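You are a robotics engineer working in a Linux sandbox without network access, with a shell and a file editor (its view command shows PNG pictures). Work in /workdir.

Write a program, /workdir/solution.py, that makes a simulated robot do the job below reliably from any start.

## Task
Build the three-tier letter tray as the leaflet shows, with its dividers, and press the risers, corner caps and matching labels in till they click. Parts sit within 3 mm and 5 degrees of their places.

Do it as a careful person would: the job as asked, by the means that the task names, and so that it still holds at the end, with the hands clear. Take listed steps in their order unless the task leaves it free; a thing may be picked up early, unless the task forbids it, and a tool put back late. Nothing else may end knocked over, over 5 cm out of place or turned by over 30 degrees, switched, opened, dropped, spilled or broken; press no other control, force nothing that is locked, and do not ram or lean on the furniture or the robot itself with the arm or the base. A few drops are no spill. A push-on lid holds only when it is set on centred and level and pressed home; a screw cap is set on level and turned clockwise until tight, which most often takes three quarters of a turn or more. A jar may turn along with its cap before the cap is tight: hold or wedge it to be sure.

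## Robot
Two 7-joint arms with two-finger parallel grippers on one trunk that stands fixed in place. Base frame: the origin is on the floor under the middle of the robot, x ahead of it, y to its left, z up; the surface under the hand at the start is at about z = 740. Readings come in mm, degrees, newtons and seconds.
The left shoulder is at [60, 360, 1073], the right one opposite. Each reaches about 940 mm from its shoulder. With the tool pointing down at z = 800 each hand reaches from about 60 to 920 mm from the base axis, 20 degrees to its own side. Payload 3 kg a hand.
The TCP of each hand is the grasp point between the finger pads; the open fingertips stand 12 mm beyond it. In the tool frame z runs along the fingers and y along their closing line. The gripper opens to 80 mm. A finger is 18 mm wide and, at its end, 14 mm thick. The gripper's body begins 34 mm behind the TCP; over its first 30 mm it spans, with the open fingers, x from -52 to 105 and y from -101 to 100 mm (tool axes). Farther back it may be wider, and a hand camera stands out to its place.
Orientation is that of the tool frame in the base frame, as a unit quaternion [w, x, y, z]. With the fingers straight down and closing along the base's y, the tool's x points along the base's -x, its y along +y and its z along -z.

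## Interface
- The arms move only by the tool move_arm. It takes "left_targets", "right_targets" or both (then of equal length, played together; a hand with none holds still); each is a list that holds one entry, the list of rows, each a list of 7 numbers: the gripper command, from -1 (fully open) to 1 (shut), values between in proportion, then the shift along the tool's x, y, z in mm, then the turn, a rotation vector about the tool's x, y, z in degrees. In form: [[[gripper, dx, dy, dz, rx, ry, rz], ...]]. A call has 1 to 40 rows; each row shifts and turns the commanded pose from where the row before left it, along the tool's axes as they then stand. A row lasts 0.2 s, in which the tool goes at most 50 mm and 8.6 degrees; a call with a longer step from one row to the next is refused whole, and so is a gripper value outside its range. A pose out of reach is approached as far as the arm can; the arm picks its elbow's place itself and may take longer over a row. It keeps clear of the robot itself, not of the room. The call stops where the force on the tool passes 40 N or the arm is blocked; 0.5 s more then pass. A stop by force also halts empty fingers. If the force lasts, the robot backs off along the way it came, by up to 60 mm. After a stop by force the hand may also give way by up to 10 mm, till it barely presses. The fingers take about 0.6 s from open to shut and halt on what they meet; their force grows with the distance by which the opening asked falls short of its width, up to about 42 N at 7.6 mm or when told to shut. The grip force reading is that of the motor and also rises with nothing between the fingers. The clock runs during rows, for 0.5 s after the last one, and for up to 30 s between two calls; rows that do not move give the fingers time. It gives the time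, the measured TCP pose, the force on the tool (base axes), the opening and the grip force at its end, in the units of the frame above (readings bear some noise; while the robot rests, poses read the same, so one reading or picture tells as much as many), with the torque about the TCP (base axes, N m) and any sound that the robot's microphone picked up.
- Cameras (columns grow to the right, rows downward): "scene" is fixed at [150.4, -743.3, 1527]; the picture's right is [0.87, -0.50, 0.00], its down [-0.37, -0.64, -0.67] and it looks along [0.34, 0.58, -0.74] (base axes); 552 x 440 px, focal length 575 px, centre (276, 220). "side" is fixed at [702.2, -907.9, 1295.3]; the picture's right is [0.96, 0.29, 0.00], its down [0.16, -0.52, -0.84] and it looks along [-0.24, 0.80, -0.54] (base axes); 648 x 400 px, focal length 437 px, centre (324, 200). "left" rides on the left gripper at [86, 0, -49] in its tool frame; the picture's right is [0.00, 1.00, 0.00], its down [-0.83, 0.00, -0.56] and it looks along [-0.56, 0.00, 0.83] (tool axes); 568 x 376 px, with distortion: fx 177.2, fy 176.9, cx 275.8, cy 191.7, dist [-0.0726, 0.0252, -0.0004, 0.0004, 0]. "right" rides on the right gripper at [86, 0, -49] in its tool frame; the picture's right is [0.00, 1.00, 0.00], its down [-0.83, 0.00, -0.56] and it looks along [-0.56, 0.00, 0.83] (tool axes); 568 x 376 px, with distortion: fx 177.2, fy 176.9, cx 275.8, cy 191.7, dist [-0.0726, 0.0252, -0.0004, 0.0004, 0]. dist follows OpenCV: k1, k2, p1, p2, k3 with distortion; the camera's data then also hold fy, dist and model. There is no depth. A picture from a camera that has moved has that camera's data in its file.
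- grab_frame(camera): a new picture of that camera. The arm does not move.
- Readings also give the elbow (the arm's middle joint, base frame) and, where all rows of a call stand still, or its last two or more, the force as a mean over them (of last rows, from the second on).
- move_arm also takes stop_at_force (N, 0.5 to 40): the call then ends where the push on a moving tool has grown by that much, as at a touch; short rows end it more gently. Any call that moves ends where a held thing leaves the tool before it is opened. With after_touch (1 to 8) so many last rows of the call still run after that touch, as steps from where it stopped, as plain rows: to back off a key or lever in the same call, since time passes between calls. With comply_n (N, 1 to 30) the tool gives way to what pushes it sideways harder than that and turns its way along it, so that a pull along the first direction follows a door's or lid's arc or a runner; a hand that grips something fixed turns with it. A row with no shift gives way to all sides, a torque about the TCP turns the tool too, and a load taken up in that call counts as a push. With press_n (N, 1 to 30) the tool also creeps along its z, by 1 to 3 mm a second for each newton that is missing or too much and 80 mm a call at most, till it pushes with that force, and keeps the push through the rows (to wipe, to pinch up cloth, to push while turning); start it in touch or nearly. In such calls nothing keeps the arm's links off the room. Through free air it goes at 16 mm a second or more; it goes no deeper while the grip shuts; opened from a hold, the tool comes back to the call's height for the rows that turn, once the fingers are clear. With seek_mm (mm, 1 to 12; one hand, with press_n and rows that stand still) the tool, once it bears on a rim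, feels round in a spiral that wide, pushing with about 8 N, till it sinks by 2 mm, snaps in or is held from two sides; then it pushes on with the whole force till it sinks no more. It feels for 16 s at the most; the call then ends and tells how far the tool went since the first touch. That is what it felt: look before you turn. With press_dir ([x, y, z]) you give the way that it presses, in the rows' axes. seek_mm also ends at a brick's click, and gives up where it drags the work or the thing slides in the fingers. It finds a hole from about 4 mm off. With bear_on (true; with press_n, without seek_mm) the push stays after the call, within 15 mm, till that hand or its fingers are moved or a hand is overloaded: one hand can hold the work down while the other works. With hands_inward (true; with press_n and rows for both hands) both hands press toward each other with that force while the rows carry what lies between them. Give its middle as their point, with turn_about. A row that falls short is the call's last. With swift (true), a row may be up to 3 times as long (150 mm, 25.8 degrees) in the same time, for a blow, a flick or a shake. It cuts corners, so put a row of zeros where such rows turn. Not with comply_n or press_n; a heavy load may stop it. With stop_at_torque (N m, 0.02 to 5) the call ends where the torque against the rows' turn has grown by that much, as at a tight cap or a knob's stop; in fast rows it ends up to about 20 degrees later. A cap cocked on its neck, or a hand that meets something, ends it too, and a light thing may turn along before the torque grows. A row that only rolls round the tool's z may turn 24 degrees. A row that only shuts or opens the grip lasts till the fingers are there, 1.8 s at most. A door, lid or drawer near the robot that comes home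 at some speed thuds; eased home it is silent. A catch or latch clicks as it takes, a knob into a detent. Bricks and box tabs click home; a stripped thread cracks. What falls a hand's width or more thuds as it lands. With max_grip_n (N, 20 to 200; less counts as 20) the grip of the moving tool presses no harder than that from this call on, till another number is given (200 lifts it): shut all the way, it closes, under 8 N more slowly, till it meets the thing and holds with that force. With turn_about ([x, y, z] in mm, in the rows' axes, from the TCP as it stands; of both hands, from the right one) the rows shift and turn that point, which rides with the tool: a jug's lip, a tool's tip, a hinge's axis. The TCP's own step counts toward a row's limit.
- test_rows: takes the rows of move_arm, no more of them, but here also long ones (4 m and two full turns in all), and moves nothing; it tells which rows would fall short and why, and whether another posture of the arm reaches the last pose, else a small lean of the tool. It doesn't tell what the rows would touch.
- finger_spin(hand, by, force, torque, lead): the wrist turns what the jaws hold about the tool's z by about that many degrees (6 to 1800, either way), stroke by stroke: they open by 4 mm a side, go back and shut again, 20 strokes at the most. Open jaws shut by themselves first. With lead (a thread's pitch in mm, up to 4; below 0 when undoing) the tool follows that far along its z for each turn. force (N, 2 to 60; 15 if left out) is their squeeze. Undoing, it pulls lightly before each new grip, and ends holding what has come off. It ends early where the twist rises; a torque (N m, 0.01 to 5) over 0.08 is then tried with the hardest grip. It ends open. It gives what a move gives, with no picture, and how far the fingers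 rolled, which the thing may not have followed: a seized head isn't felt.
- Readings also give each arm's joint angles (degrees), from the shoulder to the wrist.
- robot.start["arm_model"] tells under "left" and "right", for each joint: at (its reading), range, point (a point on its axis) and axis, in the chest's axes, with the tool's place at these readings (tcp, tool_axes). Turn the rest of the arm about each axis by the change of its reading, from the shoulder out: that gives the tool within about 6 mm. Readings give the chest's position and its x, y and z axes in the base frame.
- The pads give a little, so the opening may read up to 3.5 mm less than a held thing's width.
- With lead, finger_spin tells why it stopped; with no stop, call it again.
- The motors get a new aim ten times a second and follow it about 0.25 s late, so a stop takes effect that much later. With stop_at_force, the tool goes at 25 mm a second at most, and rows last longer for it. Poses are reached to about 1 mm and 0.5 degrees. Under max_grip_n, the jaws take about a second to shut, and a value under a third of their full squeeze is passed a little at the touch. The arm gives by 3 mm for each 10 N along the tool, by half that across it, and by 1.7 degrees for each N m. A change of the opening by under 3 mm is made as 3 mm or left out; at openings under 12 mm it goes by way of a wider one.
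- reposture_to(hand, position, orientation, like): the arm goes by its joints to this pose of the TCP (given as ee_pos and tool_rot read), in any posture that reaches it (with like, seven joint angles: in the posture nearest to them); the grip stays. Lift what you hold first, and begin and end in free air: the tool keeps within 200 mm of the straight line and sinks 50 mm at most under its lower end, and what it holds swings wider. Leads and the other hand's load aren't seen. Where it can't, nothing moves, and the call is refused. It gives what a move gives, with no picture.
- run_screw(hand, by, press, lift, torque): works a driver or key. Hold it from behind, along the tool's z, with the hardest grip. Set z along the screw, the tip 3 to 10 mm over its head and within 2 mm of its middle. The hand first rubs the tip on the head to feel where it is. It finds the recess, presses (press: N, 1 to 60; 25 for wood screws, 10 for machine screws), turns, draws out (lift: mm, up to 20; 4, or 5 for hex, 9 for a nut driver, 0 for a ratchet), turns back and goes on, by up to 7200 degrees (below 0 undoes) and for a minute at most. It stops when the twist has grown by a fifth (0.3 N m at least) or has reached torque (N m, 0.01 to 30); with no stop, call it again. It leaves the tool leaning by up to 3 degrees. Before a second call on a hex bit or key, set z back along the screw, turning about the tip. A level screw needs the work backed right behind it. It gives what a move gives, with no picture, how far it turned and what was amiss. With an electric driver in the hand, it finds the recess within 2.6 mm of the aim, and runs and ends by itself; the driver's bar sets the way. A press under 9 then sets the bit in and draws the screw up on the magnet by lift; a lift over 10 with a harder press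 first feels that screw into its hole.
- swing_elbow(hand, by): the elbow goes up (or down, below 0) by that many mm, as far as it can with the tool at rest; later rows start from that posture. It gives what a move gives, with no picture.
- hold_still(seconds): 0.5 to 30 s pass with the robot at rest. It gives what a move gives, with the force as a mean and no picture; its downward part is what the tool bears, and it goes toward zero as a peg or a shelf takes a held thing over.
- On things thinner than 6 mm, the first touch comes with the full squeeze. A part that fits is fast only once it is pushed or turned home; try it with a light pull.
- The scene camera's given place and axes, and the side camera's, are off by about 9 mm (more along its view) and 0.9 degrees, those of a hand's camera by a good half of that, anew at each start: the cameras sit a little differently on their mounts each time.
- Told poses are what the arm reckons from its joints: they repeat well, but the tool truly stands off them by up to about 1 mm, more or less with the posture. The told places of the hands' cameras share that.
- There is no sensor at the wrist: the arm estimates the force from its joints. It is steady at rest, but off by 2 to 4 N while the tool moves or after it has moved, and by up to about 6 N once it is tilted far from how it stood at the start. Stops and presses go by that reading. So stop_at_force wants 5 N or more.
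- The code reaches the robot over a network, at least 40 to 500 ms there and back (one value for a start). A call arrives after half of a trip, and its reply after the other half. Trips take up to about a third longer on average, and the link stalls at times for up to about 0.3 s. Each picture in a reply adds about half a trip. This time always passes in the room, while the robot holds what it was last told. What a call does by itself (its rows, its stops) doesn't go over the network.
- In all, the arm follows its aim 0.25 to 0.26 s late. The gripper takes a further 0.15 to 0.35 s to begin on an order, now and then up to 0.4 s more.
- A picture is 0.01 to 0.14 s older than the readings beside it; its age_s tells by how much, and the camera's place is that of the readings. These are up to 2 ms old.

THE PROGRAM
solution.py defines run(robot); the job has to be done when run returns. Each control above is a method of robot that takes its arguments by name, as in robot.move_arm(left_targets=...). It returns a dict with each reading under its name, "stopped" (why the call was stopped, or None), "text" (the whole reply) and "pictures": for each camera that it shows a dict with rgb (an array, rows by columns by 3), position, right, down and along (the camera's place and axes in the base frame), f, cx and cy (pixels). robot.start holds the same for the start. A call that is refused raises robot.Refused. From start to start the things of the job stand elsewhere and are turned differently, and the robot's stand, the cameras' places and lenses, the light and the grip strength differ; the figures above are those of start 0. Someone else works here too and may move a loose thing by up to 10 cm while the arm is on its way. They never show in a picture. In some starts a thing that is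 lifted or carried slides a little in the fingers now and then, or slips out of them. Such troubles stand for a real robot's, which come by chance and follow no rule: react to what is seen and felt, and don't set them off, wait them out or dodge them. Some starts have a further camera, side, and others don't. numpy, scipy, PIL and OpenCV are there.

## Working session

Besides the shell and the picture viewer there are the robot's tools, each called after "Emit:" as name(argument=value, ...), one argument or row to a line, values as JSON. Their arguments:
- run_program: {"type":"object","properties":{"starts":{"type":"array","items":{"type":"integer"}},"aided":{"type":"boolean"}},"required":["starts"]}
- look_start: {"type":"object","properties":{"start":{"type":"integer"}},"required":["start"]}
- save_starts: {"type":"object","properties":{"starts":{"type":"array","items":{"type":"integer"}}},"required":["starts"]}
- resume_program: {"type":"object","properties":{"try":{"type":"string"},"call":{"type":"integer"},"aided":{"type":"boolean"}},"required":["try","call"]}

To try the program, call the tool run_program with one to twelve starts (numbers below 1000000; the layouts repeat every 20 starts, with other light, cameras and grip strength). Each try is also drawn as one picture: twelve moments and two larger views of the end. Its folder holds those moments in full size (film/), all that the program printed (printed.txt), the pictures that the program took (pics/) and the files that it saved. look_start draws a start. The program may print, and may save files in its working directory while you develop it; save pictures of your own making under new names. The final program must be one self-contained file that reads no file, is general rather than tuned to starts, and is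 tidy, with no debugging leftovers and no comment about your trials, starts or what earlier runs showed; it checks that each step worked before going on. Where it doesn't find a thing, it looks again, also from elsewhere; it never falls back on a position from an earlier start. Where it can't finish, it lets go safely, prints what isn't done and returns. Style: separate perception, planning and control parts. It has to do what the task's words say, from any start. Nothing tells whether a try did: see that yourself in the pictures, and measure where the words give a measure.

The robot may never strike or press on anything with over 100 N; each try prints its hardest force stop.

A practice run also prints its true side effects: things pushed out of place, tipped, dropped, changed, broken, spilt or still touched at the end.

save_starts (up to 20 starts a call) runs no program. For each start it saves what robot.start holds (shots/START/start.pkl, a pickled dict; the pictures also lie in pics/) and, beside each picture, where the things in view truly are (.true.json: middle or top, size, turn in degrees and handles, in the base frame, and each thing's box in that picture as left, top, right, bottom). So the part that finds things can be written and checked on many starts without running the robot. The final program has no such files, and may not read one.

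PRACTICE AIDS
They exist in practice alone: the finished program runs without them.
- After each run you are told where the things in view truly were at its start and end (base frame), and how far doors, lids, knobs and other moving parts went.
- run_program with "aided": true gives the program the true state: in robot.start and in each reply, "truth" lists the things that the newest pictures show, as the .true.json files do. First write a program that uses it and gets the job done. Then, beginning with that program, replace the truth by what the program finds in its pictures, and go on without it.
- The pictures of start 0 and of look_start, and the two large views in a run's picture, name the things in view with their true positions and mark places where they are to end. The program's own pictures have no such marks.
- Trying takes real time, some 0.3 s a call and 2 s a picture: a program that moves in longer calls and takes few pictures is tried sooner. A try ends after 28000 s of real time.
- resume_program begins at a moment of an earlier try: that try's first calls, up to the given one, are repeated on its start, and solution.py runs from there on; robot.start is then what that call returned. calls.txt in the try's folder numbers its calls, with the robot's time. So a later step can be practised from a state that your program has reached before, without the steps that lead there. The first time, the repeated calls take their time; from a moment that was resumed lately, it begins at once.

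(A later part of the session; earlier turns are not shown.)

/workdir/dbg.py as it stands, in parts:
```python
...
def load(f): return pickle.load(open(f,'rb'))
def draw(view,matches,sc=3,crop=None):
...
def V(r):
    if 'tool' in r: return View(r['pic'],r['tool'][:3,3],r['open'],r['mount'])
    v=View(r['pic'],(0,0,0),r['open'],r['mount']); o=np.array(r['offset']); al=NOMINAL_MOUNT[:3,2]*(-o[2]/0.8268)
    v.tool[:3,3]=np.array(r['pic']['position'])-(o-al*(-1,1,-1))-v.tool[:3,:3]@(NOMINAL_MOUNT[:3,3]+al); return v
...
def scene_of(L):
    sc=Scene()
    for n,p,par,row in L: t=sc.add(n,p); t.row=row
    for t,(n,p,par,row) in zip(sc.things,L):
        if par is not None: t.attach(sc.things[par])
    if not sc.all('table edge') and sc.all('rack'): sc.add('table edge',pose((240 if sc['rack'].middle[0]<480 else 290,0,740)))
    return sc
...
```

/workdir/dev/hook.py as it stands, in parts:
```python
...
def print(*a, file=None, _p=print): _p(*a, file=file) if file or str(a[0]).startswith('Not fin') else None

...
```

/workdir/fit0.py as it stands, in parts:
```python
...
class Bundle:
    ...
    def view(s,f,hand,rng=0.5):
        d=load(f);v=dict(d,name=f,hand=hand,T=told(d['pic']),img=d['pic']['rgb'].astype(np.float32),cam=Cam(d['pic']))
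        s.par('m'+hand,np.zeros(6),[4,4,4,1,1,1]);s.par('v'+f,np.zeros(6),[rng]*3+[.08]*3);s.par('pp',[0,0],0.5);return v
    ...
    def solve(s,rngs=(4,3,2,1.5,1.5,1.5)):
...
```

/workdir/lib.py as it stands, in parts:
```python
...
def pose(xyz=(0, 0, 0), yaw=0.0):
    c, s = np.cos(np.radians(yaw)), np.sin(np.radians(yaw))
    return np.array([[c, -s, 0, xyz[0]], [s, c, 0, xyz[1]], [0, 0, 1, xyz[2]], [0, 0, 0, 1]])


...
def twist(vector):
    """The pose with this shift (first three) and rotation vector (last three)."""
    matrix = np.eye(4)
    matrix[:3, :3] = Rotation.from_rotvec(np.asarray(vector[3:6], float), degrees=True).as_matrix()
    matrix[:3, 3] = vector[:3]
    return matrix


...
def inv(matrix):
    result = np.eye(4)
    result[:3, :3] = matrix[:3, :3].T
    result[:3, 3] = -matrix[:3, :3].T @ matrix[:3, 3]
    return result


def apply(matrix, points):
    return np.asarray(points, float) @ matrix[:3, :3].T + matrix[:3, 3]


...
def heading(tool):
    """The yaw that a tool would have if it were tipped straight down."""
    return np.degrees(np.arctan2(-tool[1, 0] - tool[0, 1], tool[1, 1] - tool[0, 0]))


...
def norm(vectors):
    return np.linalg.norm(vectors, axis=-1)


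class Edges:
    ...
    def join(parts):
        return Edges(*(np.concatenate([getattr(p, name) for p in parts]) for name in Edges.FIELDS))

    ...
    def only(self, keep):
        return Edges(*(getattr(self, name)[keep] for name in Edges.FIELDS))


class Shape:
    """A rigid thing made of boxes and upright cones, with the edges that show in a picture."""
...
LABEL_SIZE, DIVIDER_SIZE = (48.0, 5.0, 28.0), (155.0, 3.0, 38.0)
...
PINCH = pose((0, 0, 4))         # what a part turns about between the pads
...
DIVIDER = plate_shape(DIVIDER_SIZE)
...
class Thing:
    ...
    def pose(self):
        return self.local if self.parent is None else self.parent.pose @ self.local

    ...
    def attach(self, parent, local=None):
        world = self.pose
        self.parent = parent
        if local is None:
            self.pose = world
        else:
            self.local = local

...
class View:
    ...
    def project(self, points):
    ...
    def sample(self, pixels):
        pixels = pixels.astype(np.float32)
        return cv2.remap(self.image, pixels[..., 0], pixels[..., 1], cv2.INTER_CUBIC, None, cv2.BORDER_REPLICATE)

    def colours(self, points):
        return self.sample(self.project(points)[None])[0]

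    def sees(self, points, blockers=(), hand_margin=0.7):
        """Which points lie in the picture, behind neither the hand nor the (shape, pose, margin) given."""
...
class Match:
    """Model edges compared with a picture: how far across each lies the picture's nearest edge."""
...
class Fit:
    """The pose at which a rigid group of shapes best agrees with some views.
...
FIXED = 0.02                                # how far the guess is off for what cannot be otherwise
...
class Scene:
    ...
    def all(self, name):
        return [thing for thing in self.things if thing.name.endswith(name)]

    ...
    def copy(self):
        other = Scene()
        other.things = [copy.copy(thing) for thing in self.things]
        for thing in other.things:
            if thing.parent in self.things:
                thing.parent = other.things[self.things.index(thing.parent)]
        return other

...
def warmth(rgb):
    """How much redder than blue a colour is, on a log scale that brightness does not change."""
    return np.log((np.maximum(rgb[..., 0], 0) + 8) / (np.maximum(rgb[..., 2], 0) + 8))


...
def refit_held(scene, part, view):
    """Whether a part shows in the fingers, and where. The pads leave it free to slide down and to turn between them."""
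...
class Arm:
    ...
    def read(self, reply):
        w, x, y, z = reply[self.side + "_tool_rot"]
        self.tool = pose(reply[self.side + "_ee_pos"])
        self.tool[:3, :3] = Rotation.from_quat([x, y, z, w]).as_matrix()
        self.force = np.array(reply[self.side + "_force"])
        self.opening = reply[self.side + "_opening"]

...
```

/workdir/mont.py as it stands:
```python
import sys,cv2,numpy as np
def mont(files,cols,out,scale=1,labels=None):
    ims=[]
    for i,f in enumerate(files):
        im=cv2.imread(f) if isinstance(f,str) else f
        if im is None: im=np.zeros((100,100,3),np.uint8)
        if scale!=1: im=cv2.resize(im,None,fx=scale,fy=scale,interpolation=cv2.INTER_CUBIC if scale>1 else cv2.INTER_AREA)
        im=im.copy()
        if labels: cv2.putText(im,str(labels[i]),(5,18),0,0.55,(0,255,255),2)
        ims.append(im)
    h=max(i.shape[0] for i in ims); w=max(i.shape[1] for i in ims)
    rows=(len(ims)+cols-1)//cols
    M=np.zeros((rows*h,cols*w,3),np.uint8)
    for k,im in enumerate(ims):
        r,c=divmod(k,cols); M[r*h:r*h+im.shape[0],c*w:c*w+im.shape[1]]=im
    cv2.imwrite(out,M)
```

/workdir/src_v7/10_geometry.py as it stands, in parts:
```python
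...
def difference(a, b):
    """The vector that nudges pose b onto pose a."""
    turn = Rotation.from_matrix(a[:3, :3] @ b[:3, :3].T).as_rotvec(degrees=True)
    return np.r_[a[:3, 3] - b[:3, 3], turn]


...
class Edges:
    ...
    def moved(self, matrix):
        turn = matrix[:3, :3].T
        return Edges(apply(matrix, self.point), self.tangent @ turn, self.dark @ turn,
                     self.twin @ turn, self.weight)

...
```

View /workdir/v/a.png

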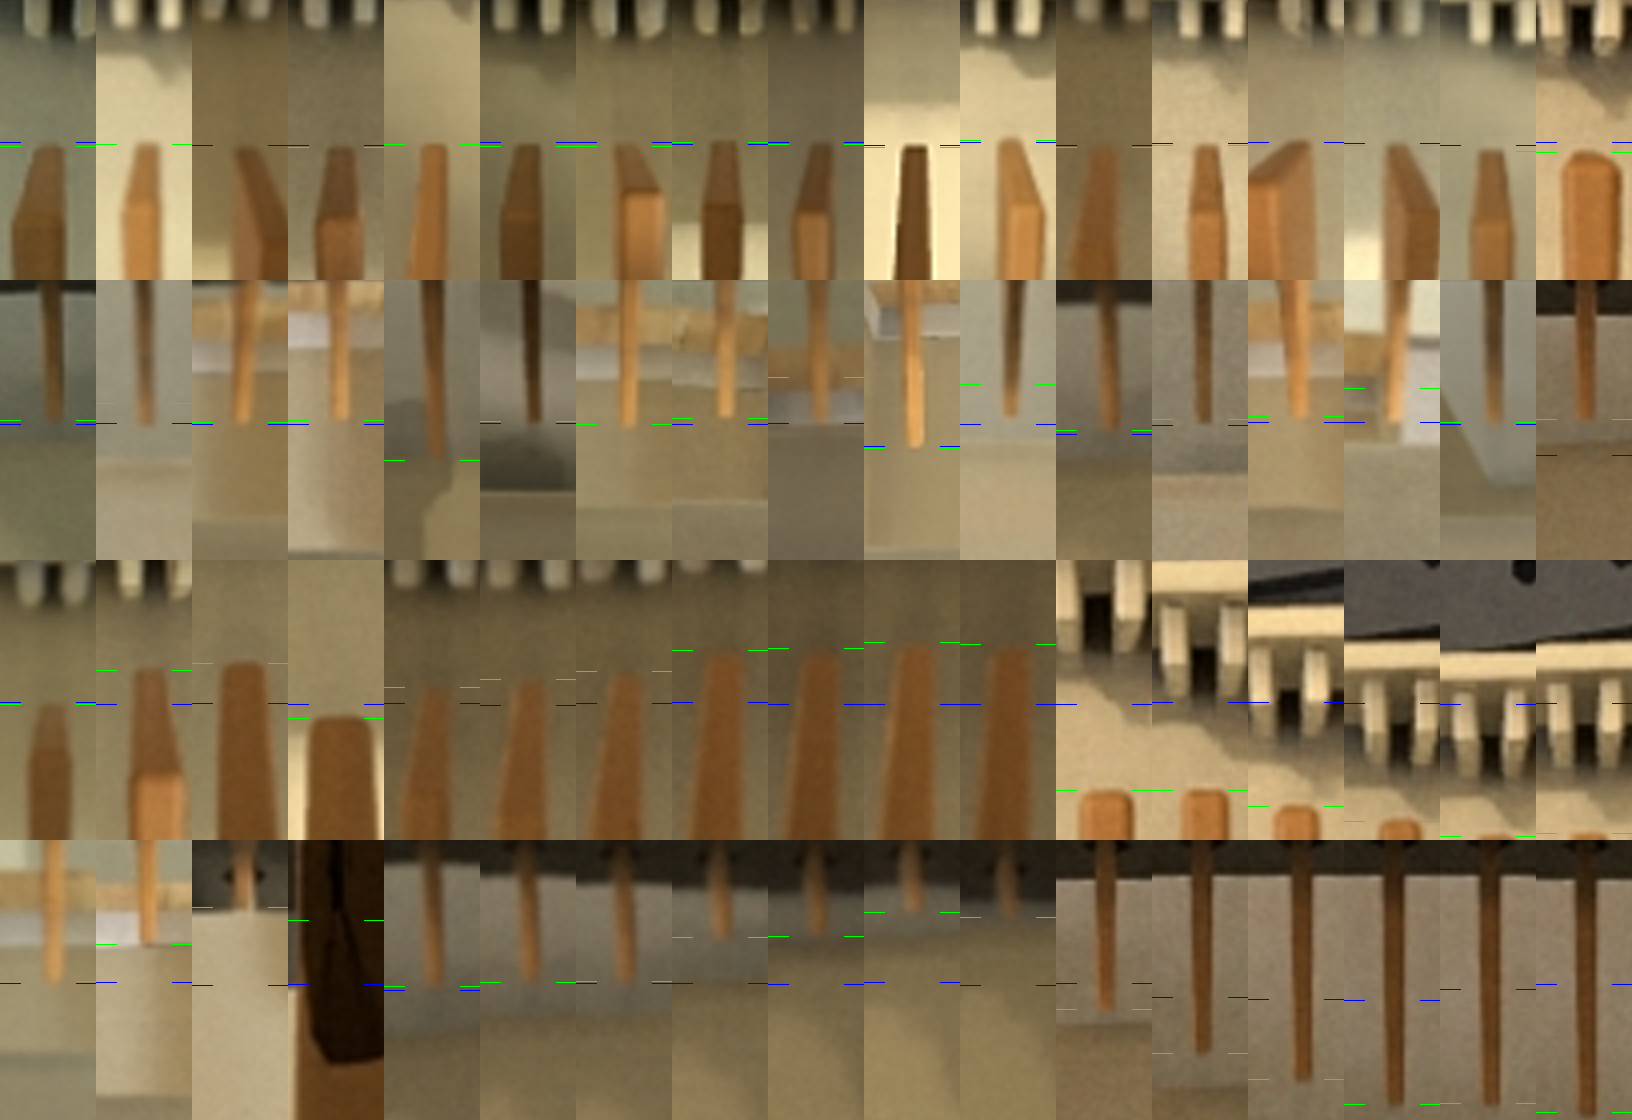

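```bash
cd /workdir && cat > t105.py <<'E'
from dbg import *
import sys,lib
X,Y,Z=DIVIDER_SIZE[0]/2,DIVIDER_SIZE[1]/2,DIVIDER_SIZE[2]
ENDS=Shape(DIVIDER.boxes,edges=[DIVIDER.edges.only(np.abs(DIVIDER.edges.tangent[:,1])>0.1)])
def aligned_by_ends(held, view, spread=(0.7,3,4)):
    eye=view.mount[:3,3]
    box=apply(held,[(x,0,z) for x in (-X,X) for z in (0,Z)])-eye
    corners=box[np.argsort(np.arctan2(box[:,0],box[:,2]))[[0,-1]]]
    brown=np.median(warmth(view.colours(apply(view.tool@held,[(x,0,Z) for x in range(-60,61,10)]))))
    rows,offsets=[],[]
    for corner,outward,wide in zip(corners,(-1,1),(5,11)):
        angles=outward*np.arange(-11,11,0.1)
        arc=apply(view.tool,eye+Rotation.from_euler("y",angles[:,None],degrees=True).apply(corner))
        left,middle,right=warmth(view.sample(view.project(arc)+np.array([(-wide,0),(0,0),(wide,0)])[:,None]))
        beside=np.minimum(np.maximum(left,right),brown)
        votes=np.clip(middle-0.65*beside-0.35*brown,-0.15,0.15)*view.sees(arc)
        across=np.cross((0,1,0),corner)/norm(corner)
        offsets.append(np.radians(angles[np.cumsum(votes).argmax()])*norm(corner))
        rows.append((across[0],across[2],np.radians(np.cross(corner+eye-PINCH[:3,3],across)[1])))
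    J=np.array(rows); w=1/np.array([0.5,0.25])**2
    dx,dz,turn=np.linalg.solve(J.T@(J*w[:,None])+np.diag(1/np.array(spread)**2),J.T@(w*offsets))
    return PINCH@twist([dx,0,dz,0,turn,0])@inv(PINCH)@held
def est(held,v,mode):
    held=aligned_by_ends(held,v)
    if mode:
        frame=v.tool@PINCH
        fit=Fit([(ENDS,inv(PINCH)@held)],frame,[v],(1,FIXED,2,FIXED,1.5,FIXED),(4,2,1.5) if mode==1 else (2,1.5))
        held=inv(v.tool)@fit.pose@inv(PINCH)@held
    return held
if __name__=='__main__':
  data=load('div.pkl'); E={}
  for seq in data:
    cur={}
    for i,(d,c,r,t) in enumerate(seq):
        sc=scene_of(r['scene']); v=V(r)
        part=min(sc.all('divider'),key=lambda p:norm(p.middle-v.tool[:3,3]))
        class A: pose=v.tool
        part.attach(A); prior=part.local.copy()
        if abs(prior[0,0])<0.8: continue
        tr=min((x for x in r['truth'] if 'divider' in x['name']),key=lambda x:norm(x['centre']-part.middle))
        refit_held(sc,part,v); cur['old']=part.local
        for m in (0,1,2): cur[m]=est(cur.get(m,prior),v,m)
        if not i: cur['prior']=prior
        line=[]
        for k,h in cur.items():
            if k=='prior' and i: continue
            w=v.tool@h; e=pose(yaw=heading(v.tool))[:3,:3].T@(apply(w,DIVIDER.middle)-tr['centre'])
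            tilt=np.degrees(np.arcsin(w[2,0]*np.sign(h[0,0]))); tt=min(tr['tilt'],180-tr['tilt'])
            E.setdefault((k,i>0),[]).append((e[0],e[2],abs(tilt)-tt)); line.append(f'{k}: {e[0]:.1f} {e[2]:.1f} {tilt:.1f}')
        if len(seq)>2 and len(sys.argv)>1: print(d[5:],c,' | '.join(line),'true',tr['tilt'])
  for k,e in E.items(): e=np.array(e); print(k,len(e),'mean',e.mean(0),'sd',e.std(0),'max',np.abs(e).max(0))
E
OMP_NUM_THREADS=1 python3 t105.py 1
```

```text
031_start322 791 old: 1.4 -1.9 -1.4 | 0: 0.2 -0.5 -0.3 | 1: 0.1 -0.1 -0.1 | 2: 0.1 -0.1 -0.1 | prior: -0.0 0.0 0.1 true 0
031_start322 809 old: 2.1 0.2 7.6 | 0: 0.3 -3.9 7.5 | 1: 0.0 -3.1 7.8 | 2: 0.0 -3.1 7.8 true 10
031_start322 827 old: 1.0 1.6 6.6 | 0: 2.3 -9.1 4.1 | 1: 2.1 -8.8 4.5 | 2: 2.1 -8.8 4.5 true 10
031_start322 840 old: 0.9 2.4 4.6 | 0: 6.4 -13.1 -0.3 | 1: 6.9 -14.5 0.6 | 2: 6.4 -12.6 -0.1 true 10
031_start322 858 old: 0.6 -2.8 11.8 | 0: 10.7 -11.6 -9.1 | 1: 10.1 -10.4 -8.8 | 2: 10.0 -10.4 -8.8 true 10
033_start432 582 old: 1.8 1.6 -4.3 | 0: -2.2 -0.5 8.0 | 1: -3.2 -0.5 8.6 | 2: -3.2 -0.5 8.6 | prior: -1.1 0.0 -0.3 true 0
033_start432 593 old: 1.8 1.7 0.9 | 0: -1.7 -1.5 11.5 | 1: -2.5 -0.1 12.4 | 2: -2.5 -0.1 12.4 true 4
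033_start432 609 old: 0.3 1.3 0.6 | 0: -1.8 -1.4 10.7 | 1: -2.6 -0.1 11.6 | 2: -2.7 -0.1 11.6 true 3
033_start446 702 old: 0.6 -2.5 -0.8 | 0: -0.6 -0.7 -0.3 | 1: -0.3 -1.2 -0.1 | 2: -0.3 -1.2 -0.1 | prior: -0.7 -0.7 -0.0 true 0
033_start446 719 old: 0.0 -4.7 9.9 | 0: 0.3 -4.2 6.1 | 1: 0.2 -4.2 6.3 | 2: 0.2 -4.2 6.3 true 9
033_start446 738 old: 0.7 -2.4 8.0 | 0: 4.3 -9.4 3.4 | 1: 4.2 -9.6 3.3 | 2: 4.2 -9.6 3.3 true 9
033_start455 661 old: 0.1 -2.5 -1.6 | 0: -0.9 -1.4 -0.8 | 1: -0.9 -0.6 -0.2 | 2: -1.0 -1.3 -0.8 | prior: -1.1 -0.4 -0.5 true 1
033_start455 679 old: 0.6 -1.5 4.7 | 0: -0.6 -2.3 4.6 | 1: -0.7 0.6 6.0 | 2: -0.8 -1.9 4.8 true 6
033_start455 697 old: 1.1 0.3 7.5 | 0: -0.2 -5.6 5.9 | 1: -0.5 -3.2 8.1 | 2: -0.5 -5.5 6.4 true 9
033_start455 710 old: 0.2 -0.7 10.0 | 0: 2.4 -10.4 3.3 | 1: 1.6 -6.9 5.6 | 2: 2.2 -10.2 3.2 true 10
033_start455 727 old: 1.2 1.2 3.3 | 0: 12.3 -30.9 4.8 | 1: 9.0 -22.9 10.0 | 2: 11.7 -31.2 4.8 true 10
033_start455 740 old: 0.5 -0.2 7.6 | 0: 20.2 -46.8 6.7 | 1: 11.0 -6.8 -9.7 | 2: 21.3 -48.0 5.7 true 9
033_start455 760 old: 0.7 -1.0 9.9 | 0: 58.1 -72.1 -5.9 | 1: 27.1 -15.9 -17.8 | 2: 59.9 -73.8 -7.3 true 10
034_start423 801 old: 1.0 -1.7 -0.8 | 0: -0.4 0.7 0.7 | 1: -0.5 0.5 0.6 | 2: -0.5 0.5 0.6 | prior: -0.1 0.3 -0.1 true 0
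034_start423 815 old: 0.4 -1.8 0.2 | 0: -0.3 -0.5 1.4 | 1: -0.6 0.2 1.5 | 2: -0.6 0.2 1.5 true 1
034_start423 827 old: 0.2 -0.8 0.4 | 0: -0.1 0.2 1.1 | 1: -0.4 0.4 1.0 | 2: -0.4 0.5 1.1 true 1
034_start463 663 old: 0.7 -1.0 -0.1 | 0: -0.6 -0.1 0.2 | 1: -0.5 -0.4 0.1 | 2: -0.5 -0.4 0.1 | prior: -0.8 0.5 0.2 true 0
034_start463 677 old: 2.4 -3.2 -0.8 | 0: -0.3 -0.5 0.8 | 1: -0.2 -0.4 0.8 | 2: -0.2 -0.4 0.9 true 1
034_start463 686 old: 1.9 -3.5 2.0 | 0: -0.7 -1.5 2.9 | 1: -0.9 -0.9 3.3 | 2: -0.8 -1.0 3.3 true 4
034_start463 695 old: 1.8 -3.0 0.3 | 0: -1.2 -1.5 0.9 | 1: -1.2 -1.0 1.3 | 2: -1.2 -1.0 1.3 true 1
034_start463 708 old: 2.6 -3.7 0.5 | 0: -0.5 -1.9 1.2 | 1: -0.5 -1.2 1.8 | 2: -0.5 -1.5 1.6 true 2
034_start463 722 old: 2.7 -2.9 0.5 | 0: -0.5 -1.2 1.1 | 1: -0.5 -0.5 1.7 | 2: -0.5 -0.5 1.7 true 2
034_start463 736 old: 3.9 -1.4 1.8 | 0: 0.0 -3.0 3.8 | 1: 0.1 -2.1 4.3 | 2: 0.1 -2.1 4.3 true 6
034_start463 750 old: 3.9 -0.6 1.6 | 0: -0.0 -4.5 3.4 | 1: -0.1 -3.4 4.0 | 2: -0.1 -3.4 4.0 true 6
034_start463 759 old: 3.6 0.8 1.0 | 0: 0.1 -5.0 2.6 | 1: 0.4 -4.2 3.1 | 2: -0.2 -3.7 3.4 true 5
034_start463 773 old: 4.0 1.5 -0.6 | 0: 0.5 -4.6 1.1 | 1: 0.6 -3.9 1.7 | 2: 0.6 -3.9 1.7 true 4
034_start463 787 old: 4.3 2.4 0.4 | 0: 0.7 -4.4 2.2 | 1: 0.9 -3.7 2.8 | 2: 0.9 -3.8 2.8 true 5
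034_start463 800 old: 2.5 2.7 1.6 | 0: 0.0 -5.6 2.7 | 1: 0.1 -5.2 3.1 | 2: -0.1 -4.7 3.6 true 6
034_start463 814 old: 4.0 2.1 -0.2 | 0: 1.2 -5.7 1.0 | 1: 1.5 -5.9 1.7 | 2: 1.2 -4.6 1.7 true 5
034_start463 824 old: 3.3 2.0 1.4 | 0: 3.4 -20.0 16.1 | 1: 2.3 -18.4 18.4 | 2: 2.0 -15.6 19.0 true 6
034_start463 838 old: 2.8 2.9 2.6 | 0: -1.1 -23.2 25.0 | 1: -3.2 -23.6 28.8 | 2: -1.4 -23.5 24.5 true 8
035_start471 595 old: 0.6 -1.3 -0.7 | 0: -0.7 0.6 0.9 | 1: -0.4 0.6 -0.3 | 2: -0.6 0.7 0.8 | prior: -0.7 0.3 -0.4 true 1
035_start471 609 old: 1.6 -1.7 -0.1 | 0: 0.1 0.7 1.6 | 1: 0.6 0.2 0.3 | 2: 0.2 0.6 1.6 true 0
035_start471 618 old: 0.7 -2.0 0.1 | 0: -0.7 0.6 1.6 | 1: -0.1 -0.2 0.4 | 2: -0.7 0.5 1.9 true 0
035_start478 567 old: -4.7 1.5 -0.2 | 0: -1.1 0.6 -0.4 | 1: -1.2 -0.4 -1.0 | 2: -1.2 -0.4 -1.0 | prior: -1.8 5.8 -0.3 true 1
035_start478 581 old: -5.2 0.6 -1.5 | 0: -1.6 2.6 -1.1 | 1: -1.7 2.8 -1.0 | 2: -1.7 2.9 -1.0 true 3
035_start478 590 old: -5.4 -1.6 -2.2 | 0: -2.2 5.1 -0.1 | 1: -2.1 5.7 0.4 | 2: -2.1 5.7 0.4 true 4
035_start478 601 old: -6.2 -3.7 -1.7 | 0: -1.8 5.4 0.7 | 1: -2.2 7.4 2.2 | 2: -2.3 7.0 1.9 true 4
035_start478 612 old: -7.4 -3.8 -0.5 | 0: -1.8 6.8 1.9 | 1: -2.3 10.0 4.2 | 2: -2.3 10.0 4.2 true 3
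035_start478 626 old: -7.7 -5.9 -1.9 | 0: -1.6 6.9 1.6 | 1: -2.1 11.1 4.5 | 2: -2.1 11.1 4.5 true 4
035_start478 638 old: -9.0 -7.1 -0.6 | 0: -1.1 7.4 2.4 | 1: -2.0 11.7 5.4 | 2: -2.0 11.7 5.4 true 4
035_start478 649 old: -9.9 -7.0 0.2 | 0: -1.5 7.8 3.0 | 1: -1.9 13.3 6.9 | 2: -1.9 13.3 6.9 true 3
035_start478 658 old: -10.0 -7.8 -0.3 | 0: -0.9 7.8 2.8 | 1: -1.4 13.3 6.8 | 2: -1.4 13.3 6.8 true 4
035_start478 672 old: -10.3 -7.9 0.4 | 0: -0.7 7.9 3.1 | 1: -1.2 13.3 7.1 | 2: -1.2 13.3 7.1 true 3
035_start478 686 old: -10.4 -9.2 -0.0 | 0: -1.5 7.1 2.5 | 1: -2.0 12.7 6.5 | 2: -2.0 12.6 6.5 true 4
035_start478 700 old: -11.4 -8.7 0.0 | 0: -1.2 8.0 2.3 | 1: -1.7 13.8 6.3 | 2: -1.8 13.1 6.3 true 5
('old', False) 103 mean [-0.04 -0.82  0.41] sd [0.8  1.04 0.65] max [4.71 6.99 4.26]
(0, False) 103 mean [ 1.76 -5.66  4.32] sd [ 4.64 10.23  7.51] max [15.71 30.32 22.27]
(1, False) 103 mean [ 1.74 -5.62  4.24] sd [4.73 9.93 7.71] max [15.48 29.31 22.96]
(2, False) 103 mean [ 1.72 -5.64  4.31] sd [ 4.69 10.14  7.58] max [15.49 30.86 22.09]
('prior', False) 103 mean [-0.39  0.15  0.04] sd [0.63 1.37 0.37] max [2.48 8.74 2.64]
('old', True) 49 mean [-0.68 -1.83 -2.25] sd [4.46 3.14 1.89] max [11.35  9.23  6.73]
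(0, True) 49 mean [ 2.01 -4.99 -1.05] sd [ 9.01 13.89  4.22] max [58.1  72.07 16.99]
(1, True) 49 mean [ 1.25 -2.3   0.81] sd [ 5.37 10.05  5.75] max [27.12 37.63 23.45]
(2, True) 49 mean [ 2.16 -4.45  0.21] sd [ 9.56 15.56  5.41] max [59.86 73.79 20.98]
```

```bash
cd /workdir && cat > t106.py <<'E'
from t105 import *
data=load('div.pkl'); ims=[]
for seq in data:
    d,c,r,t=seq[0]
    sc=scene_of(r['scene']); v=V(r)
    part=min(sc.all('divider'),key=lambda p:norm(p.middle-v.tool[:3,3]))
    prior=inv(v.tool)@part.pose
    if abs(prior[0,0])<0.8: continue
    h=aligned_by_ends(prior,v)
    if norm(difference(h,prior)[3:])>3 and len(ims)<12:
        x=int(v.project(part.middle)[0])
        P=apply(part.pose,[(s*X,0,Z) for s in (-1,1)])
        print(d,c,v.sees(P),v.project(P).round(),r['open'],v.mount[:3,3])
        ims.append(draw(v,[Match(v,DIVIDER.edges.moved(v.tool@h),1.5)],3,(x-20,75,x+20,375)))
cv2.imwrite('v/a.png',np.hstack(ims))
E
OMP_NUM_THREADS=1 python3 t106.py; sed -n 150,215p src/10_geometry.py
```

```text
runs/031_start320 837 [ True  True] [[246.  77.]
 [266. 346.]] 2.5 [ 78.15   5.2  -38.5 ]
runs/031_start336 1229 [ True  True] [[250. 106.]
 [266. 335.]] 2.5 [ 83.82   6.13 -45.76]
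runs/031_start336 1682 [ True  True] [[251. 103.]
 [266. 335.]] 3.0 [ 83.82   6.13 -45.76]
runs/032_start400 575 [ True  True] [[296. 136.]
 [282. 334.]] 2.4 [ 92.45  -6.04 -49.54]
runs/032_start402 611 [ True  True] [[248.  80.]
 [269. 331.]] 2.4 [ 78.38   5.56 -47.54]
runs/032_start404 655 [ True  True] [[247. 108.]
 [265. 343.]] 2.5 [ 83.77   5.3  -42.52]
runs/032_start404 688 [ True  True] [[291. 106.]
 [281. 347.]] 2.5 [ 82.6   -2.89 -39.2 ]
runs/032_start407 561 [ True  True] [[298. 107.]
 [280. 333.]] 2.3 [ 84.59  -5.37 -46.99]
runs/032_start414 616 [False  True] [[312. -61.]
 [285. 328.]] 2.2 [ 85.85  -5.32 -43.08]
runs/032_start416 528 [ True  True] [[262. 103.]
 [273. 335.]] 2.3 [ 83.58   3.25 -45.89]
runs/032_start419 599 [ True  True] [[270. 337.]
 [258. 100.]] 2.4 [ 82.46   3.84 -44.47]
runs/033_start428 722 [ True  True] [[298. 122.]
 [282. 336.]] 2.4 [ 87.67  -5.64 -45.48]
        self.boxes = np.sort(np.array(boxes, float).reshape(-1, 3, 2), axis=2)   # per axis: from, to
        self.cones = np.array(cones, float).reshape(-1, 6)                        # x, y, z0, z1, r0, r1
        self.edges = Edges.join(edges) if edges else None
        self.wires, self.skin = self._surface()
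        self.hull = self.wires[ConvexHull(self.wires).vertices]
        self.low, self.high = self.hull.min(0), self.hull.max(0)
        self.middle = (self.low + self.high) / 2

    def _surface(self, step=5.0):
        """Points along the creases and round sides, and points spread over the whole surface."""
        wires, faces = [], []
        for box in self.boxes:
            axes = [np.linspace(lo, hi, 2 + int((hi - lo) / step)) for lo, hi in box]
            grid = np.stack(np.meshgrid(*axes, indexing="ij"), -1).reshape(-1, 3)
            on_face = (grid[:, :, None] == box).any(2)
            on_grid = (np.round(grid / step) % 3 == 0).any(1)
            wires.append(grid[on_face.sum(1) >= 2])
            faces.append(grid[(on_face.sum(1) == 1) & on_grid])
        for x, y, z0, z1, r0, r1 in self.cones:
            for share in np.linspace(0, 1, 2 + int((z1 - z0) / step)):
                radius = r0 + share * (r1 - r0)
                wires.append(Edges.ring((x, y, z0 + share * (z1 - z0)), radius, step=min(step, radius)).point)
        return np.vstack(wires), np.vstack(wires + faces)

    def edges_from(self, eye):
        return self.edges

    def hides(self, eye, points, margin):
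        """Which points this shape, grown by margin, hides from the eye."""
        way = points - eye
        hidden = np.zeros(len(points), bool)
        with np.errstate(all="ignore"):
            for box in self.boxes:
                t0, t1 = (box[:, 0] - margin - eye) / way, (box[:, 1] + margin - eye) / way
                enter, leave = np.minimum(t0, t1).max(1), np.maximum(t0, t1).min(1)
                hidden |= (enter < leave) & (enter < 1) & (leave > 0)
            for x, y, z0, z1, r0, r1 in self.cones:
                offset, radius = eye[:2] - (x, y), min(r0, r1) + margin
                a, b = (way[:, :2] ** 2).sum(1), way[:, :2] @ offset
                root = np.sqrt(b * b - a * (offset @ offset - radius ** 2))
                t0, t1 = (z0 - margin - eye[2]) / way[:, 2], (z1 + margin - eye[2]) / way[:, 2]
                enter = np.maximum((-b - root) / a, np.minimum(t0, t1))
                leave = np.minimum((-b + root) / a, np.maximum(t0, t1))
                hidden |= (enter < leave) & (enter < 1) & (leave > 0)
        return hidden

    def distance(self, points):
        """How far the nearest of the points is from this shape; below zero if it is inside."""
        gaps = [np.maximum(self.boxes[:, :, :1] - points.T, points.T - self.boxes[:, :, 1:])]
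        for x, y, z0, z1, r0, r1 in self.cones:
            across = np.hypot(points[:, 0] - x, points[:, 1] - y) - max(r0, r1)
            gaps.append([[across, z0 - points[:, 2], points[:, 2] - z1]])
        gaps = np.concatenate(gaps)
        return (np.sqrt((np.maximum(gaps, 0) ** 2).sum(1)) + np.minimum(gaps.max(1), 0)).min(initial=np.inf)


class Turned(Shape):
    """A part that is round about its z axis. Its profile lists (z, radius) from the bottom up."""

    def __init__(self, *profile):
        super().__init__(cones=[(0, 0, z0, z1, r0, r1) for (z0, r0), (z1, r1) in zip(profile, profile[1:]) if z1 > z0])
        self.profile = np.array([(profile[0][0], 0), *profile, (profile[-1][0], 0)], float)

    def edges_from(self, eye):
        """Its outline as seen from this point, and its sharp rims."""
        (z, r), (dz, dr) = self.profile.T, np.diff(self.profile, axis=0).T
```

```bash
cd /workdir && python3 - <<'E'
s=open('t105.py').read()
s=s.replace('''        left,middle,right=warmth(view.sample(view.project(arc)+np.array([(-wide,0),(0,0),(wide,0)])[:,None]))
        beside=np.minimum(np.maximum(left,right),brown)
''','''        warm=warmth(view.sample(view.project(arc)+np.array([(column,0) for column in (-12,12,-4,-2,0,2,4)])[:,None]))
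        beside,middle=np.minimum(warm[:2].max(0),brown),warm[2:].max(0)
''')
open('t105.py','w').write(s)
E
OMP_NUM_THREADS=1 python3 t105.py 1 | cut -c1-130; OMP_NUM_THREADS=1 python3 t106.py
```

```text
031_start322 791 old: 1.4 -1.9 -1.4 | 0: 0.2 -0.5 -0.3 | 1: 0.1 -0.1 -0.1 | 2: 0.1 -0.1 -0.1 | prior: -0.0 0.0 0.1 true 0
031_start322 809 old: 2.1 0.2 7.6 | 0: 0.3 -3.9 7.5 | 1: 0.0 -3.1 7.8 | 2: 0.0 -3.1 7.8 true 10
031_start322 827 old: 1.0 1.6 6.6 | 0: 2.1 -9.1 4.4 | 1: 2.1 -8.6 4.6 | 2: 2.1 -8.6 4.6 true 10
031_start322 840 old: 0.9 2.4 4.6 | 0: 6.5 -13.6 0.1 | 1: 6.8 -14.1 0.9 | 2: 6.8 -14.1 0.9 true 10
031_start322 858 old: 0.6 -2.8 11.8 | 0: 10.8 -11.5 -9.0 | 1: 10.0 -10.2 -8.6 | 2: 10.0 -10.2 -8.6 true 10
033_start432 582 old: 1.8 1.6 -4.3 | 0: -2.2 -0.5 8.0 | 1: -3.2 -0.5 8.6 | 2: -3.2 -0.5 8.6 | prior: -1.1 0.0 -0.3 true 0
033_start432 593 old: 1.8 1.7 0.9 | 0: -1.7 -1.5 11.5 | 1: -2.5 -0.1 12.4 | 2: -2.5 -0.1 12.4 true 4
033_start432 609 old: 0.3 1.3 0.6 | 0: -1.8 -1.6 10.5 | 1: -2.6 -0.2 11.6 | 2: -2.6 -0.1 11.6 true 3
033_start446 702 old: 0.6 -2.5 -0.8 | 0: -0.5 -0.9 -0.2 | 1: -0.3 -1.2 -0.1 | 2: -0.3 -1.2 -0.1 | prior: -0.7 -0.7 -0.0 true 0
033_start446 719 old: 0.0 -4.7 9.9 | 0: 0.4 -4.5 6.4 | 1: 0.2 -4.2 6.3 | 2: 0.2 -4.2 6.3 true 9
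033_start446 738 old: 0.7 -2.4 8.0 | 0: 4.3 -9.5 3.4 | 1: 4.2 -9.6 3.3 | 2: 4.2 -9.6 3.3 true 9
033_start455 661 old: 0.1 -2.5 -1.6 | 0: -0.9 -1.4 -0.8 | 1: -0.9 -0.6 -0.2 | 2: -1.0 -1.3 -0.8 | prior: -1.1 -0.4 -0.5 true 1
033_start455 679 old: 0.6 -1.5 4.7 | 0: -0.6 -2.3 4.6 | 1: -0.7 0.6 6.0 | 2: -0.8 -1.9 4.8 true 6
033_start455 697 old: 1.1 0.3 7.5 | 0: -0.2 -5.6 5.9 | 1: -0.5 -3.2 8.1 | 2: -0.5 -5.5 6.4 true 9
033_start455 710 old: 0.2 -0.7 10.0 | 0: 2.4 -10.4 3.3 | 1: 1.6 -6.9 5.6 | 2: 2.2 -10.2 3.2 true 10
033_start455 727 old: 1.2 1.2 3.3 | 0: 6.7 -13.1 -3.8 | 1: 5.4 -9.3 -1.1 | 2: 6.9 -13.4 -4.2 true 10
033_start455 740 old: 0.5 -0.2 7.6 | 0: 1.5 8.4 -17.8 | 1: 2.7 7.6 -18.6 | 2: 1.3 8.6 -17.7 true 9
033_start455 760 old: 0.7 -1.0 9.9 | 0: 9.2 4.7 -33.7 | 1: 9.8 5.3 -34.2 | 2: 9.4 4.6 -33.5 true 10
034_start423 801 old: 1.0 -1.7 -0.8 | 0: -0.4 0.7 0.7 | 1: -0.5 0.5 0.6 | 2: -0.5 0.5 0.6 | prior: -0.1 0.3 -0.1 true 0
034_start423 815 old: 0.4 -1.8 0.2 | 0: -0.3 -0.5 1.4 | 1: -0.6 0.2 1.5 | 2: -0.6 0.2 1.5 true 1
034_start423 827 old: 0.2 -0.8 0.4 | 0: -0.1 0.2 1.1 | 1: -0.4 0.4 1.0 | 2: -0.4 0.5 1.1 true 1
034_start463 663 old: 0.7 -1.0 -0.1 | 0: -0.6 -0.1 0.2 | 1: -0.5 -0.4 0.1 | 2: -0.5 -0.4 0.1 | prior: -0.8 0.5 0.2 true 0
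034_start463 677 old: 2.4 -3.2 -0.8 | 0: -0.3 -0.5 0.8 | 1: -0.3 -0.4 0.9 | 2: -0.3 -0.4 0.9 true 1
034_start463 686 old: 1.9 -3.5 2.0 | 0: -0.9 -1.3 3.1 | 1: -0.9 -0.9 3.3 | 2: -0.9 -0.9 3.3 true 4
034_start463 695 old: 1.8 -3.0 0.3 | 0: -1.4 -1.3 1.0 | 1: -1.2 -1.0 1.3 | 2: -1.2 -1.0 1.3 true 1
034_start463 708 old: 2.6 -3.7 0.5 | 0: -0.6 -1.7 1.4 | 1: -0.5 -1.2 1.8 | 2: -0.5 -1.5 1.6 true 2
034_start463 722 old: 2.7 -2.9 0.5 | 0: -0.5 -1.2 1.1 | 1: -0.5 -0.5 1.7 | 2: -0.5 -0.5 1.7 true 2
034_start463 736 old: 3.9 -1.4 1.8 | 0: 0.0 -3.0 3.8 | 1: 0.1 -2.1 4.3 | 2: 0.1 -2.1 4.3 true 6
034_start463 750 old: 3.9 -0.6 1.6 | 0: -0.0 -4.5 3.4 | 1: -0.1 -3.4 4.0 | 2: -0.1 -3.4 4.0 true 6
034_start463 759 old: 3.6 0.8 1.0 | 0: 0.1 -5.0 2.7 | 1: 0.4 -4.2 3.1 | 2: -0.2 -3.7 3.4 true 5
034_start463 773 old: 4.0 1.5 -0.6 | 0: 0.5 -4.5 1.2 | 1: 0.6 -3.9 1.7 | 2: 0.6 -3.9 1.7 true 4
034_start463 787 old: 4.3 2.4 0.4 | 0: 0.7 -4.4 2.2 | 1: 0.8 -3.7 2.8 | 2: 0.8 -3.7 2.8 true 5
034_start463 800 old: 2.5 2.7 1.6 | 0: 0.0 -5.6 2.7 | 1: -0.0 -4.7 3.5 | 2: -0.0 -4.7 3.6 true 6
034_start463 814 old: 4.0 2.1 -0.2 | 0: 1.2 -5.7 1.0 | 1: 1.3 -5.2 2.3 | 2: 1.2 -4.6 1.7 true 5
034_start463 824 old: 3.3 2.0 1.4 | 0: 3.4 -19.9 16.2 | 1: 1.8 -16.1 19.8 | 2: 2.1 -15.6 19.0 true 6
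034_start463 838 old: 2.8 2.9 2.6 | 0: -0.8 -23.1 24.4 | 1: -0.9 -24.3 24.1 | 2: -1.2 -23.8 24.3 true 8
035_start471 595 old: 0.6 -1.3 -0.7 | 0: -0.7 0.6 0.9 | 1: -0.4 0.6 -0.3 | 2: -0.6 0.7 0.8 | prior: -0.7 0.3 -0.4 true 1
035_start471 609 old: 1.6 -1.7 -0.1 | 0: 0.1 0.7 1.6 | 1: 0.6 0.2 0.3 | 2: 0.2 0.6 1.6 true 0
035_start471 618 old: 0.7 -2.0 0.1 | 0: -0.7 0.6 1.6 | 1: -0.1 -0.2 0.4 | 2: -0.7 0.5 1.9 true 0
035_start478 567 old: -4.7 1.5 -0.2 | 0: -1.1 0.6 -0.4 | 1: -1.2 -0.4 -1.0 | 2: -1.2 -0.4 -1.0 | prior: -1.8 5.8 -0.3 true 1
035_start478 581 old: -5.2 0.6 -1.5 | 0: -1.6 2.6 -1.1 | 1: -1.7 2.8 -1.0 | 2: -1.7 2.8 -1.0 true 3
035_start478 590 old: -5.4 -1.6 -2.2 | 0: -2.2 5.1 -0.1 | 1: -2.1 5.7 0.4 | 2: -2.1 5.7 0.4 true 4
035_start478 601 old: -6.2 -3.7 -1.7 | 0: -1.8 5.4 0.7 | 1: -2.2 7.4 2.2 | 2: -2.3 7.0 1.9 true 4
035_start478 612 old: -7.4 -3.8 -0.5 | 0: -1.9 6.7 1.9 | 1: -2.3 10.0 4.2 | 2: -2.3 10.0 4.2 true 3
035_start478 626 old: -7.7 -5.9 -1.9 | 0: -1.6 6.9 1.6 | 1: -2.1 11.1 4.5 | 2: -2.1 11.1 4.5 true 4
035_start478 638 old: -9.0 -7.1 -0.6 | 0: -1.2 7.3 2.4 | 1: -1.8 11.7 5.4 | 2: -2.0 11.7 5.4 true 4
035_start478 649 old: -9.9 -7.0 0.2 | 0: -1.4 7.8 2.8 | 1: -1.9 13.3 6.9 | 2: -1.9 13.3 6.9 true 3
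035_start478 658 old: -10.0 -7.8 -0.3 | 0: -0.8 7.8 2.8 | 1: -1.4 13.3 6.8 | 2: -1.4 13.3 6.8 true 4
035_start478 672 old: -10.3 -7.9 0.4 | 0: -0.7 7.9 3.1 | 1: -1.2 13.3 7.1 | 2: -1.2 13.3 7.1 true 3
035_start478 686 old: -10.4 -9.2 -0.0 | 0: -1.5 7.1 2.5 | 1: -2.0 12.6 6.5 | 2: -2.0 12.7 6.5 true 4
035_start478 700 old: -11.4 -8.7 0.0 | 0: -1.2 8.0 2.3 | 1: -1.7 13.9 6.3 | 2: -1.7 13.3 6.3 true 5
('old', False) 103 mean [-0.04 -0.82  0.41] sd [0.8  1.04 0.65] max [4.71 6.99 4.26]
(0, False) 103 mean [ 0.23 -2.29  1.9 ] sd [2.67 6.85 4.68] max [12.32 30.56 22.22]
(1, False) 103 mean [ 0.17 -2.3   1.78] sd [2.73 6.69 4.81] max [11.88 30.07 22.99]
(2, False) 103 mean [ 0.16 -2.21  1.9 ] sd [2.7  6.79 4.74] max [11.89 30.94 22.06]
('prior', False) 103 mean [-0.39  0.15  0.04] sd [0.63 1.37 0.37] max [2.48 8.74 2.64]
('old', True) 49 mean [-0.68 -1.83 -2.25] sd [4.46 3.14 1.89] max [11.35  9.23  6.73]
(0, True) 49 mean [ 0.5  -1.92 -0.26] sd [2.71 7.02 5.59] max [10.76 23.06 23.66]
(1, True) 49 mean [ 0.32 -0.58  0.63] sd [2.72 7.95 5.77] max [ 9.96 24.33 24.21]
(2, True) 49 mean [ 0.28 -0.71  0.6 ] sd [2.77 8.06 5.67] max [ 9.98 23.81 23.55]
runs/031_start320 837 [ True  True] [[246.  77.]
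 [266. 346.]] 2.5 [ 78.15   5.2  -38.5 ]
runs/031_start336 1229 [ True  True] [[250. 106.]
 [266. 335.]] 2.5 [ 83.82   6.13 -45.76]
runs/031_start336 1682 [ True  True] [[251. 103.]
 [266. 335.]] 3.0 [ 83.82   6.13 -45.76]
runs/032_start404 655 [ True  True] [[247. 108.]
 [265. 343.]] 2.5 [ 83.77   5.3  -42.52]
runs/032_start414 616 [False  True] [[312. -61.]
 [285. 328.]] 2.2 [ 85.85  -5.32 -43.08]
runs/033_start432 582 [ True False] [[269. 191.]
 [273. 333.]] 2.1 [ 88.31   2.16 -54.95]
runs/034_start464 607 [ True  True] [[297. 102.]
 [282. 351.]] 2.2 [ 81.48  -4.08 -37.37]
runs/034_start469 591 [ True  True] [[248. 100.]
 [267. 332.]] 2.3 [ 82.78   6.39 -48.36]
runs/035_start472 605 [ True False] [[280. 205.]
 [279. 338.]] 2.5 [ 94.29  -1.04 -54.32]
runs/035_start474 602 [ True False] [[270. 192.]
 [273. 335.]] 2.3 [ 90.02   1.93 -56.4 ]
```

```bash
cd /workdir && cat > t106.py <<'E'
from t105 import *
data=load('div.pkl'); ims=[]
for seq in data:
  for d,c,r,t in seq:
    if (d[5:],c) not in [('031_start320',837),('031_start336',1229),('032_start414',616),('033_start432',582),('034_start464',607),('035_start472',605),('035_start474',602),('031_start322',809),('031_start322',827),('033_start455',697),('033_start455',727),('034_start463',824)]: continue
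    sc=scene_of(r['scene']); v=V(r)
    part=min(sc.all('divider'),key=lambda p:norm(p.middle-v.tool[:3,3]))
    x=int(v.project(v.tool[:3,3])[0])
    im=draw(v,[],6,(x-22,260,x+22,375)); 
    eye=v.mount[:3,3]; box=apply(inv(v.tool)@part.pose,[(x,0,z) for x in (-X,X) for z in (0,Z)])-eye
    corner=box[np.arctan2(box[:,0],box[:,2]).argmin()]
    arc=apply(v.tool,eye+Rotation.from_euler("y",np.arange(-11,11.1,1)[:,None],degrees=True).apply(corner))
    for i,(p,s) in enumerate(zip(v.project(arc),v.sees(arc))): cv2.circle(im,tuple(((p+.5-(x-22,260))*6).astype(int)),3 if i==11 else 1,(0,255,0) if s else (255,0,255),-1)
    ims.append(im)
cv2.imwrite('v/a.png',np.vstack([np.hstack(ims[:6]),np.hstack(ims[6:])]))
E
OMP_NUM_THREADS=1 python3 t106.py
```

```text
(no output)
```

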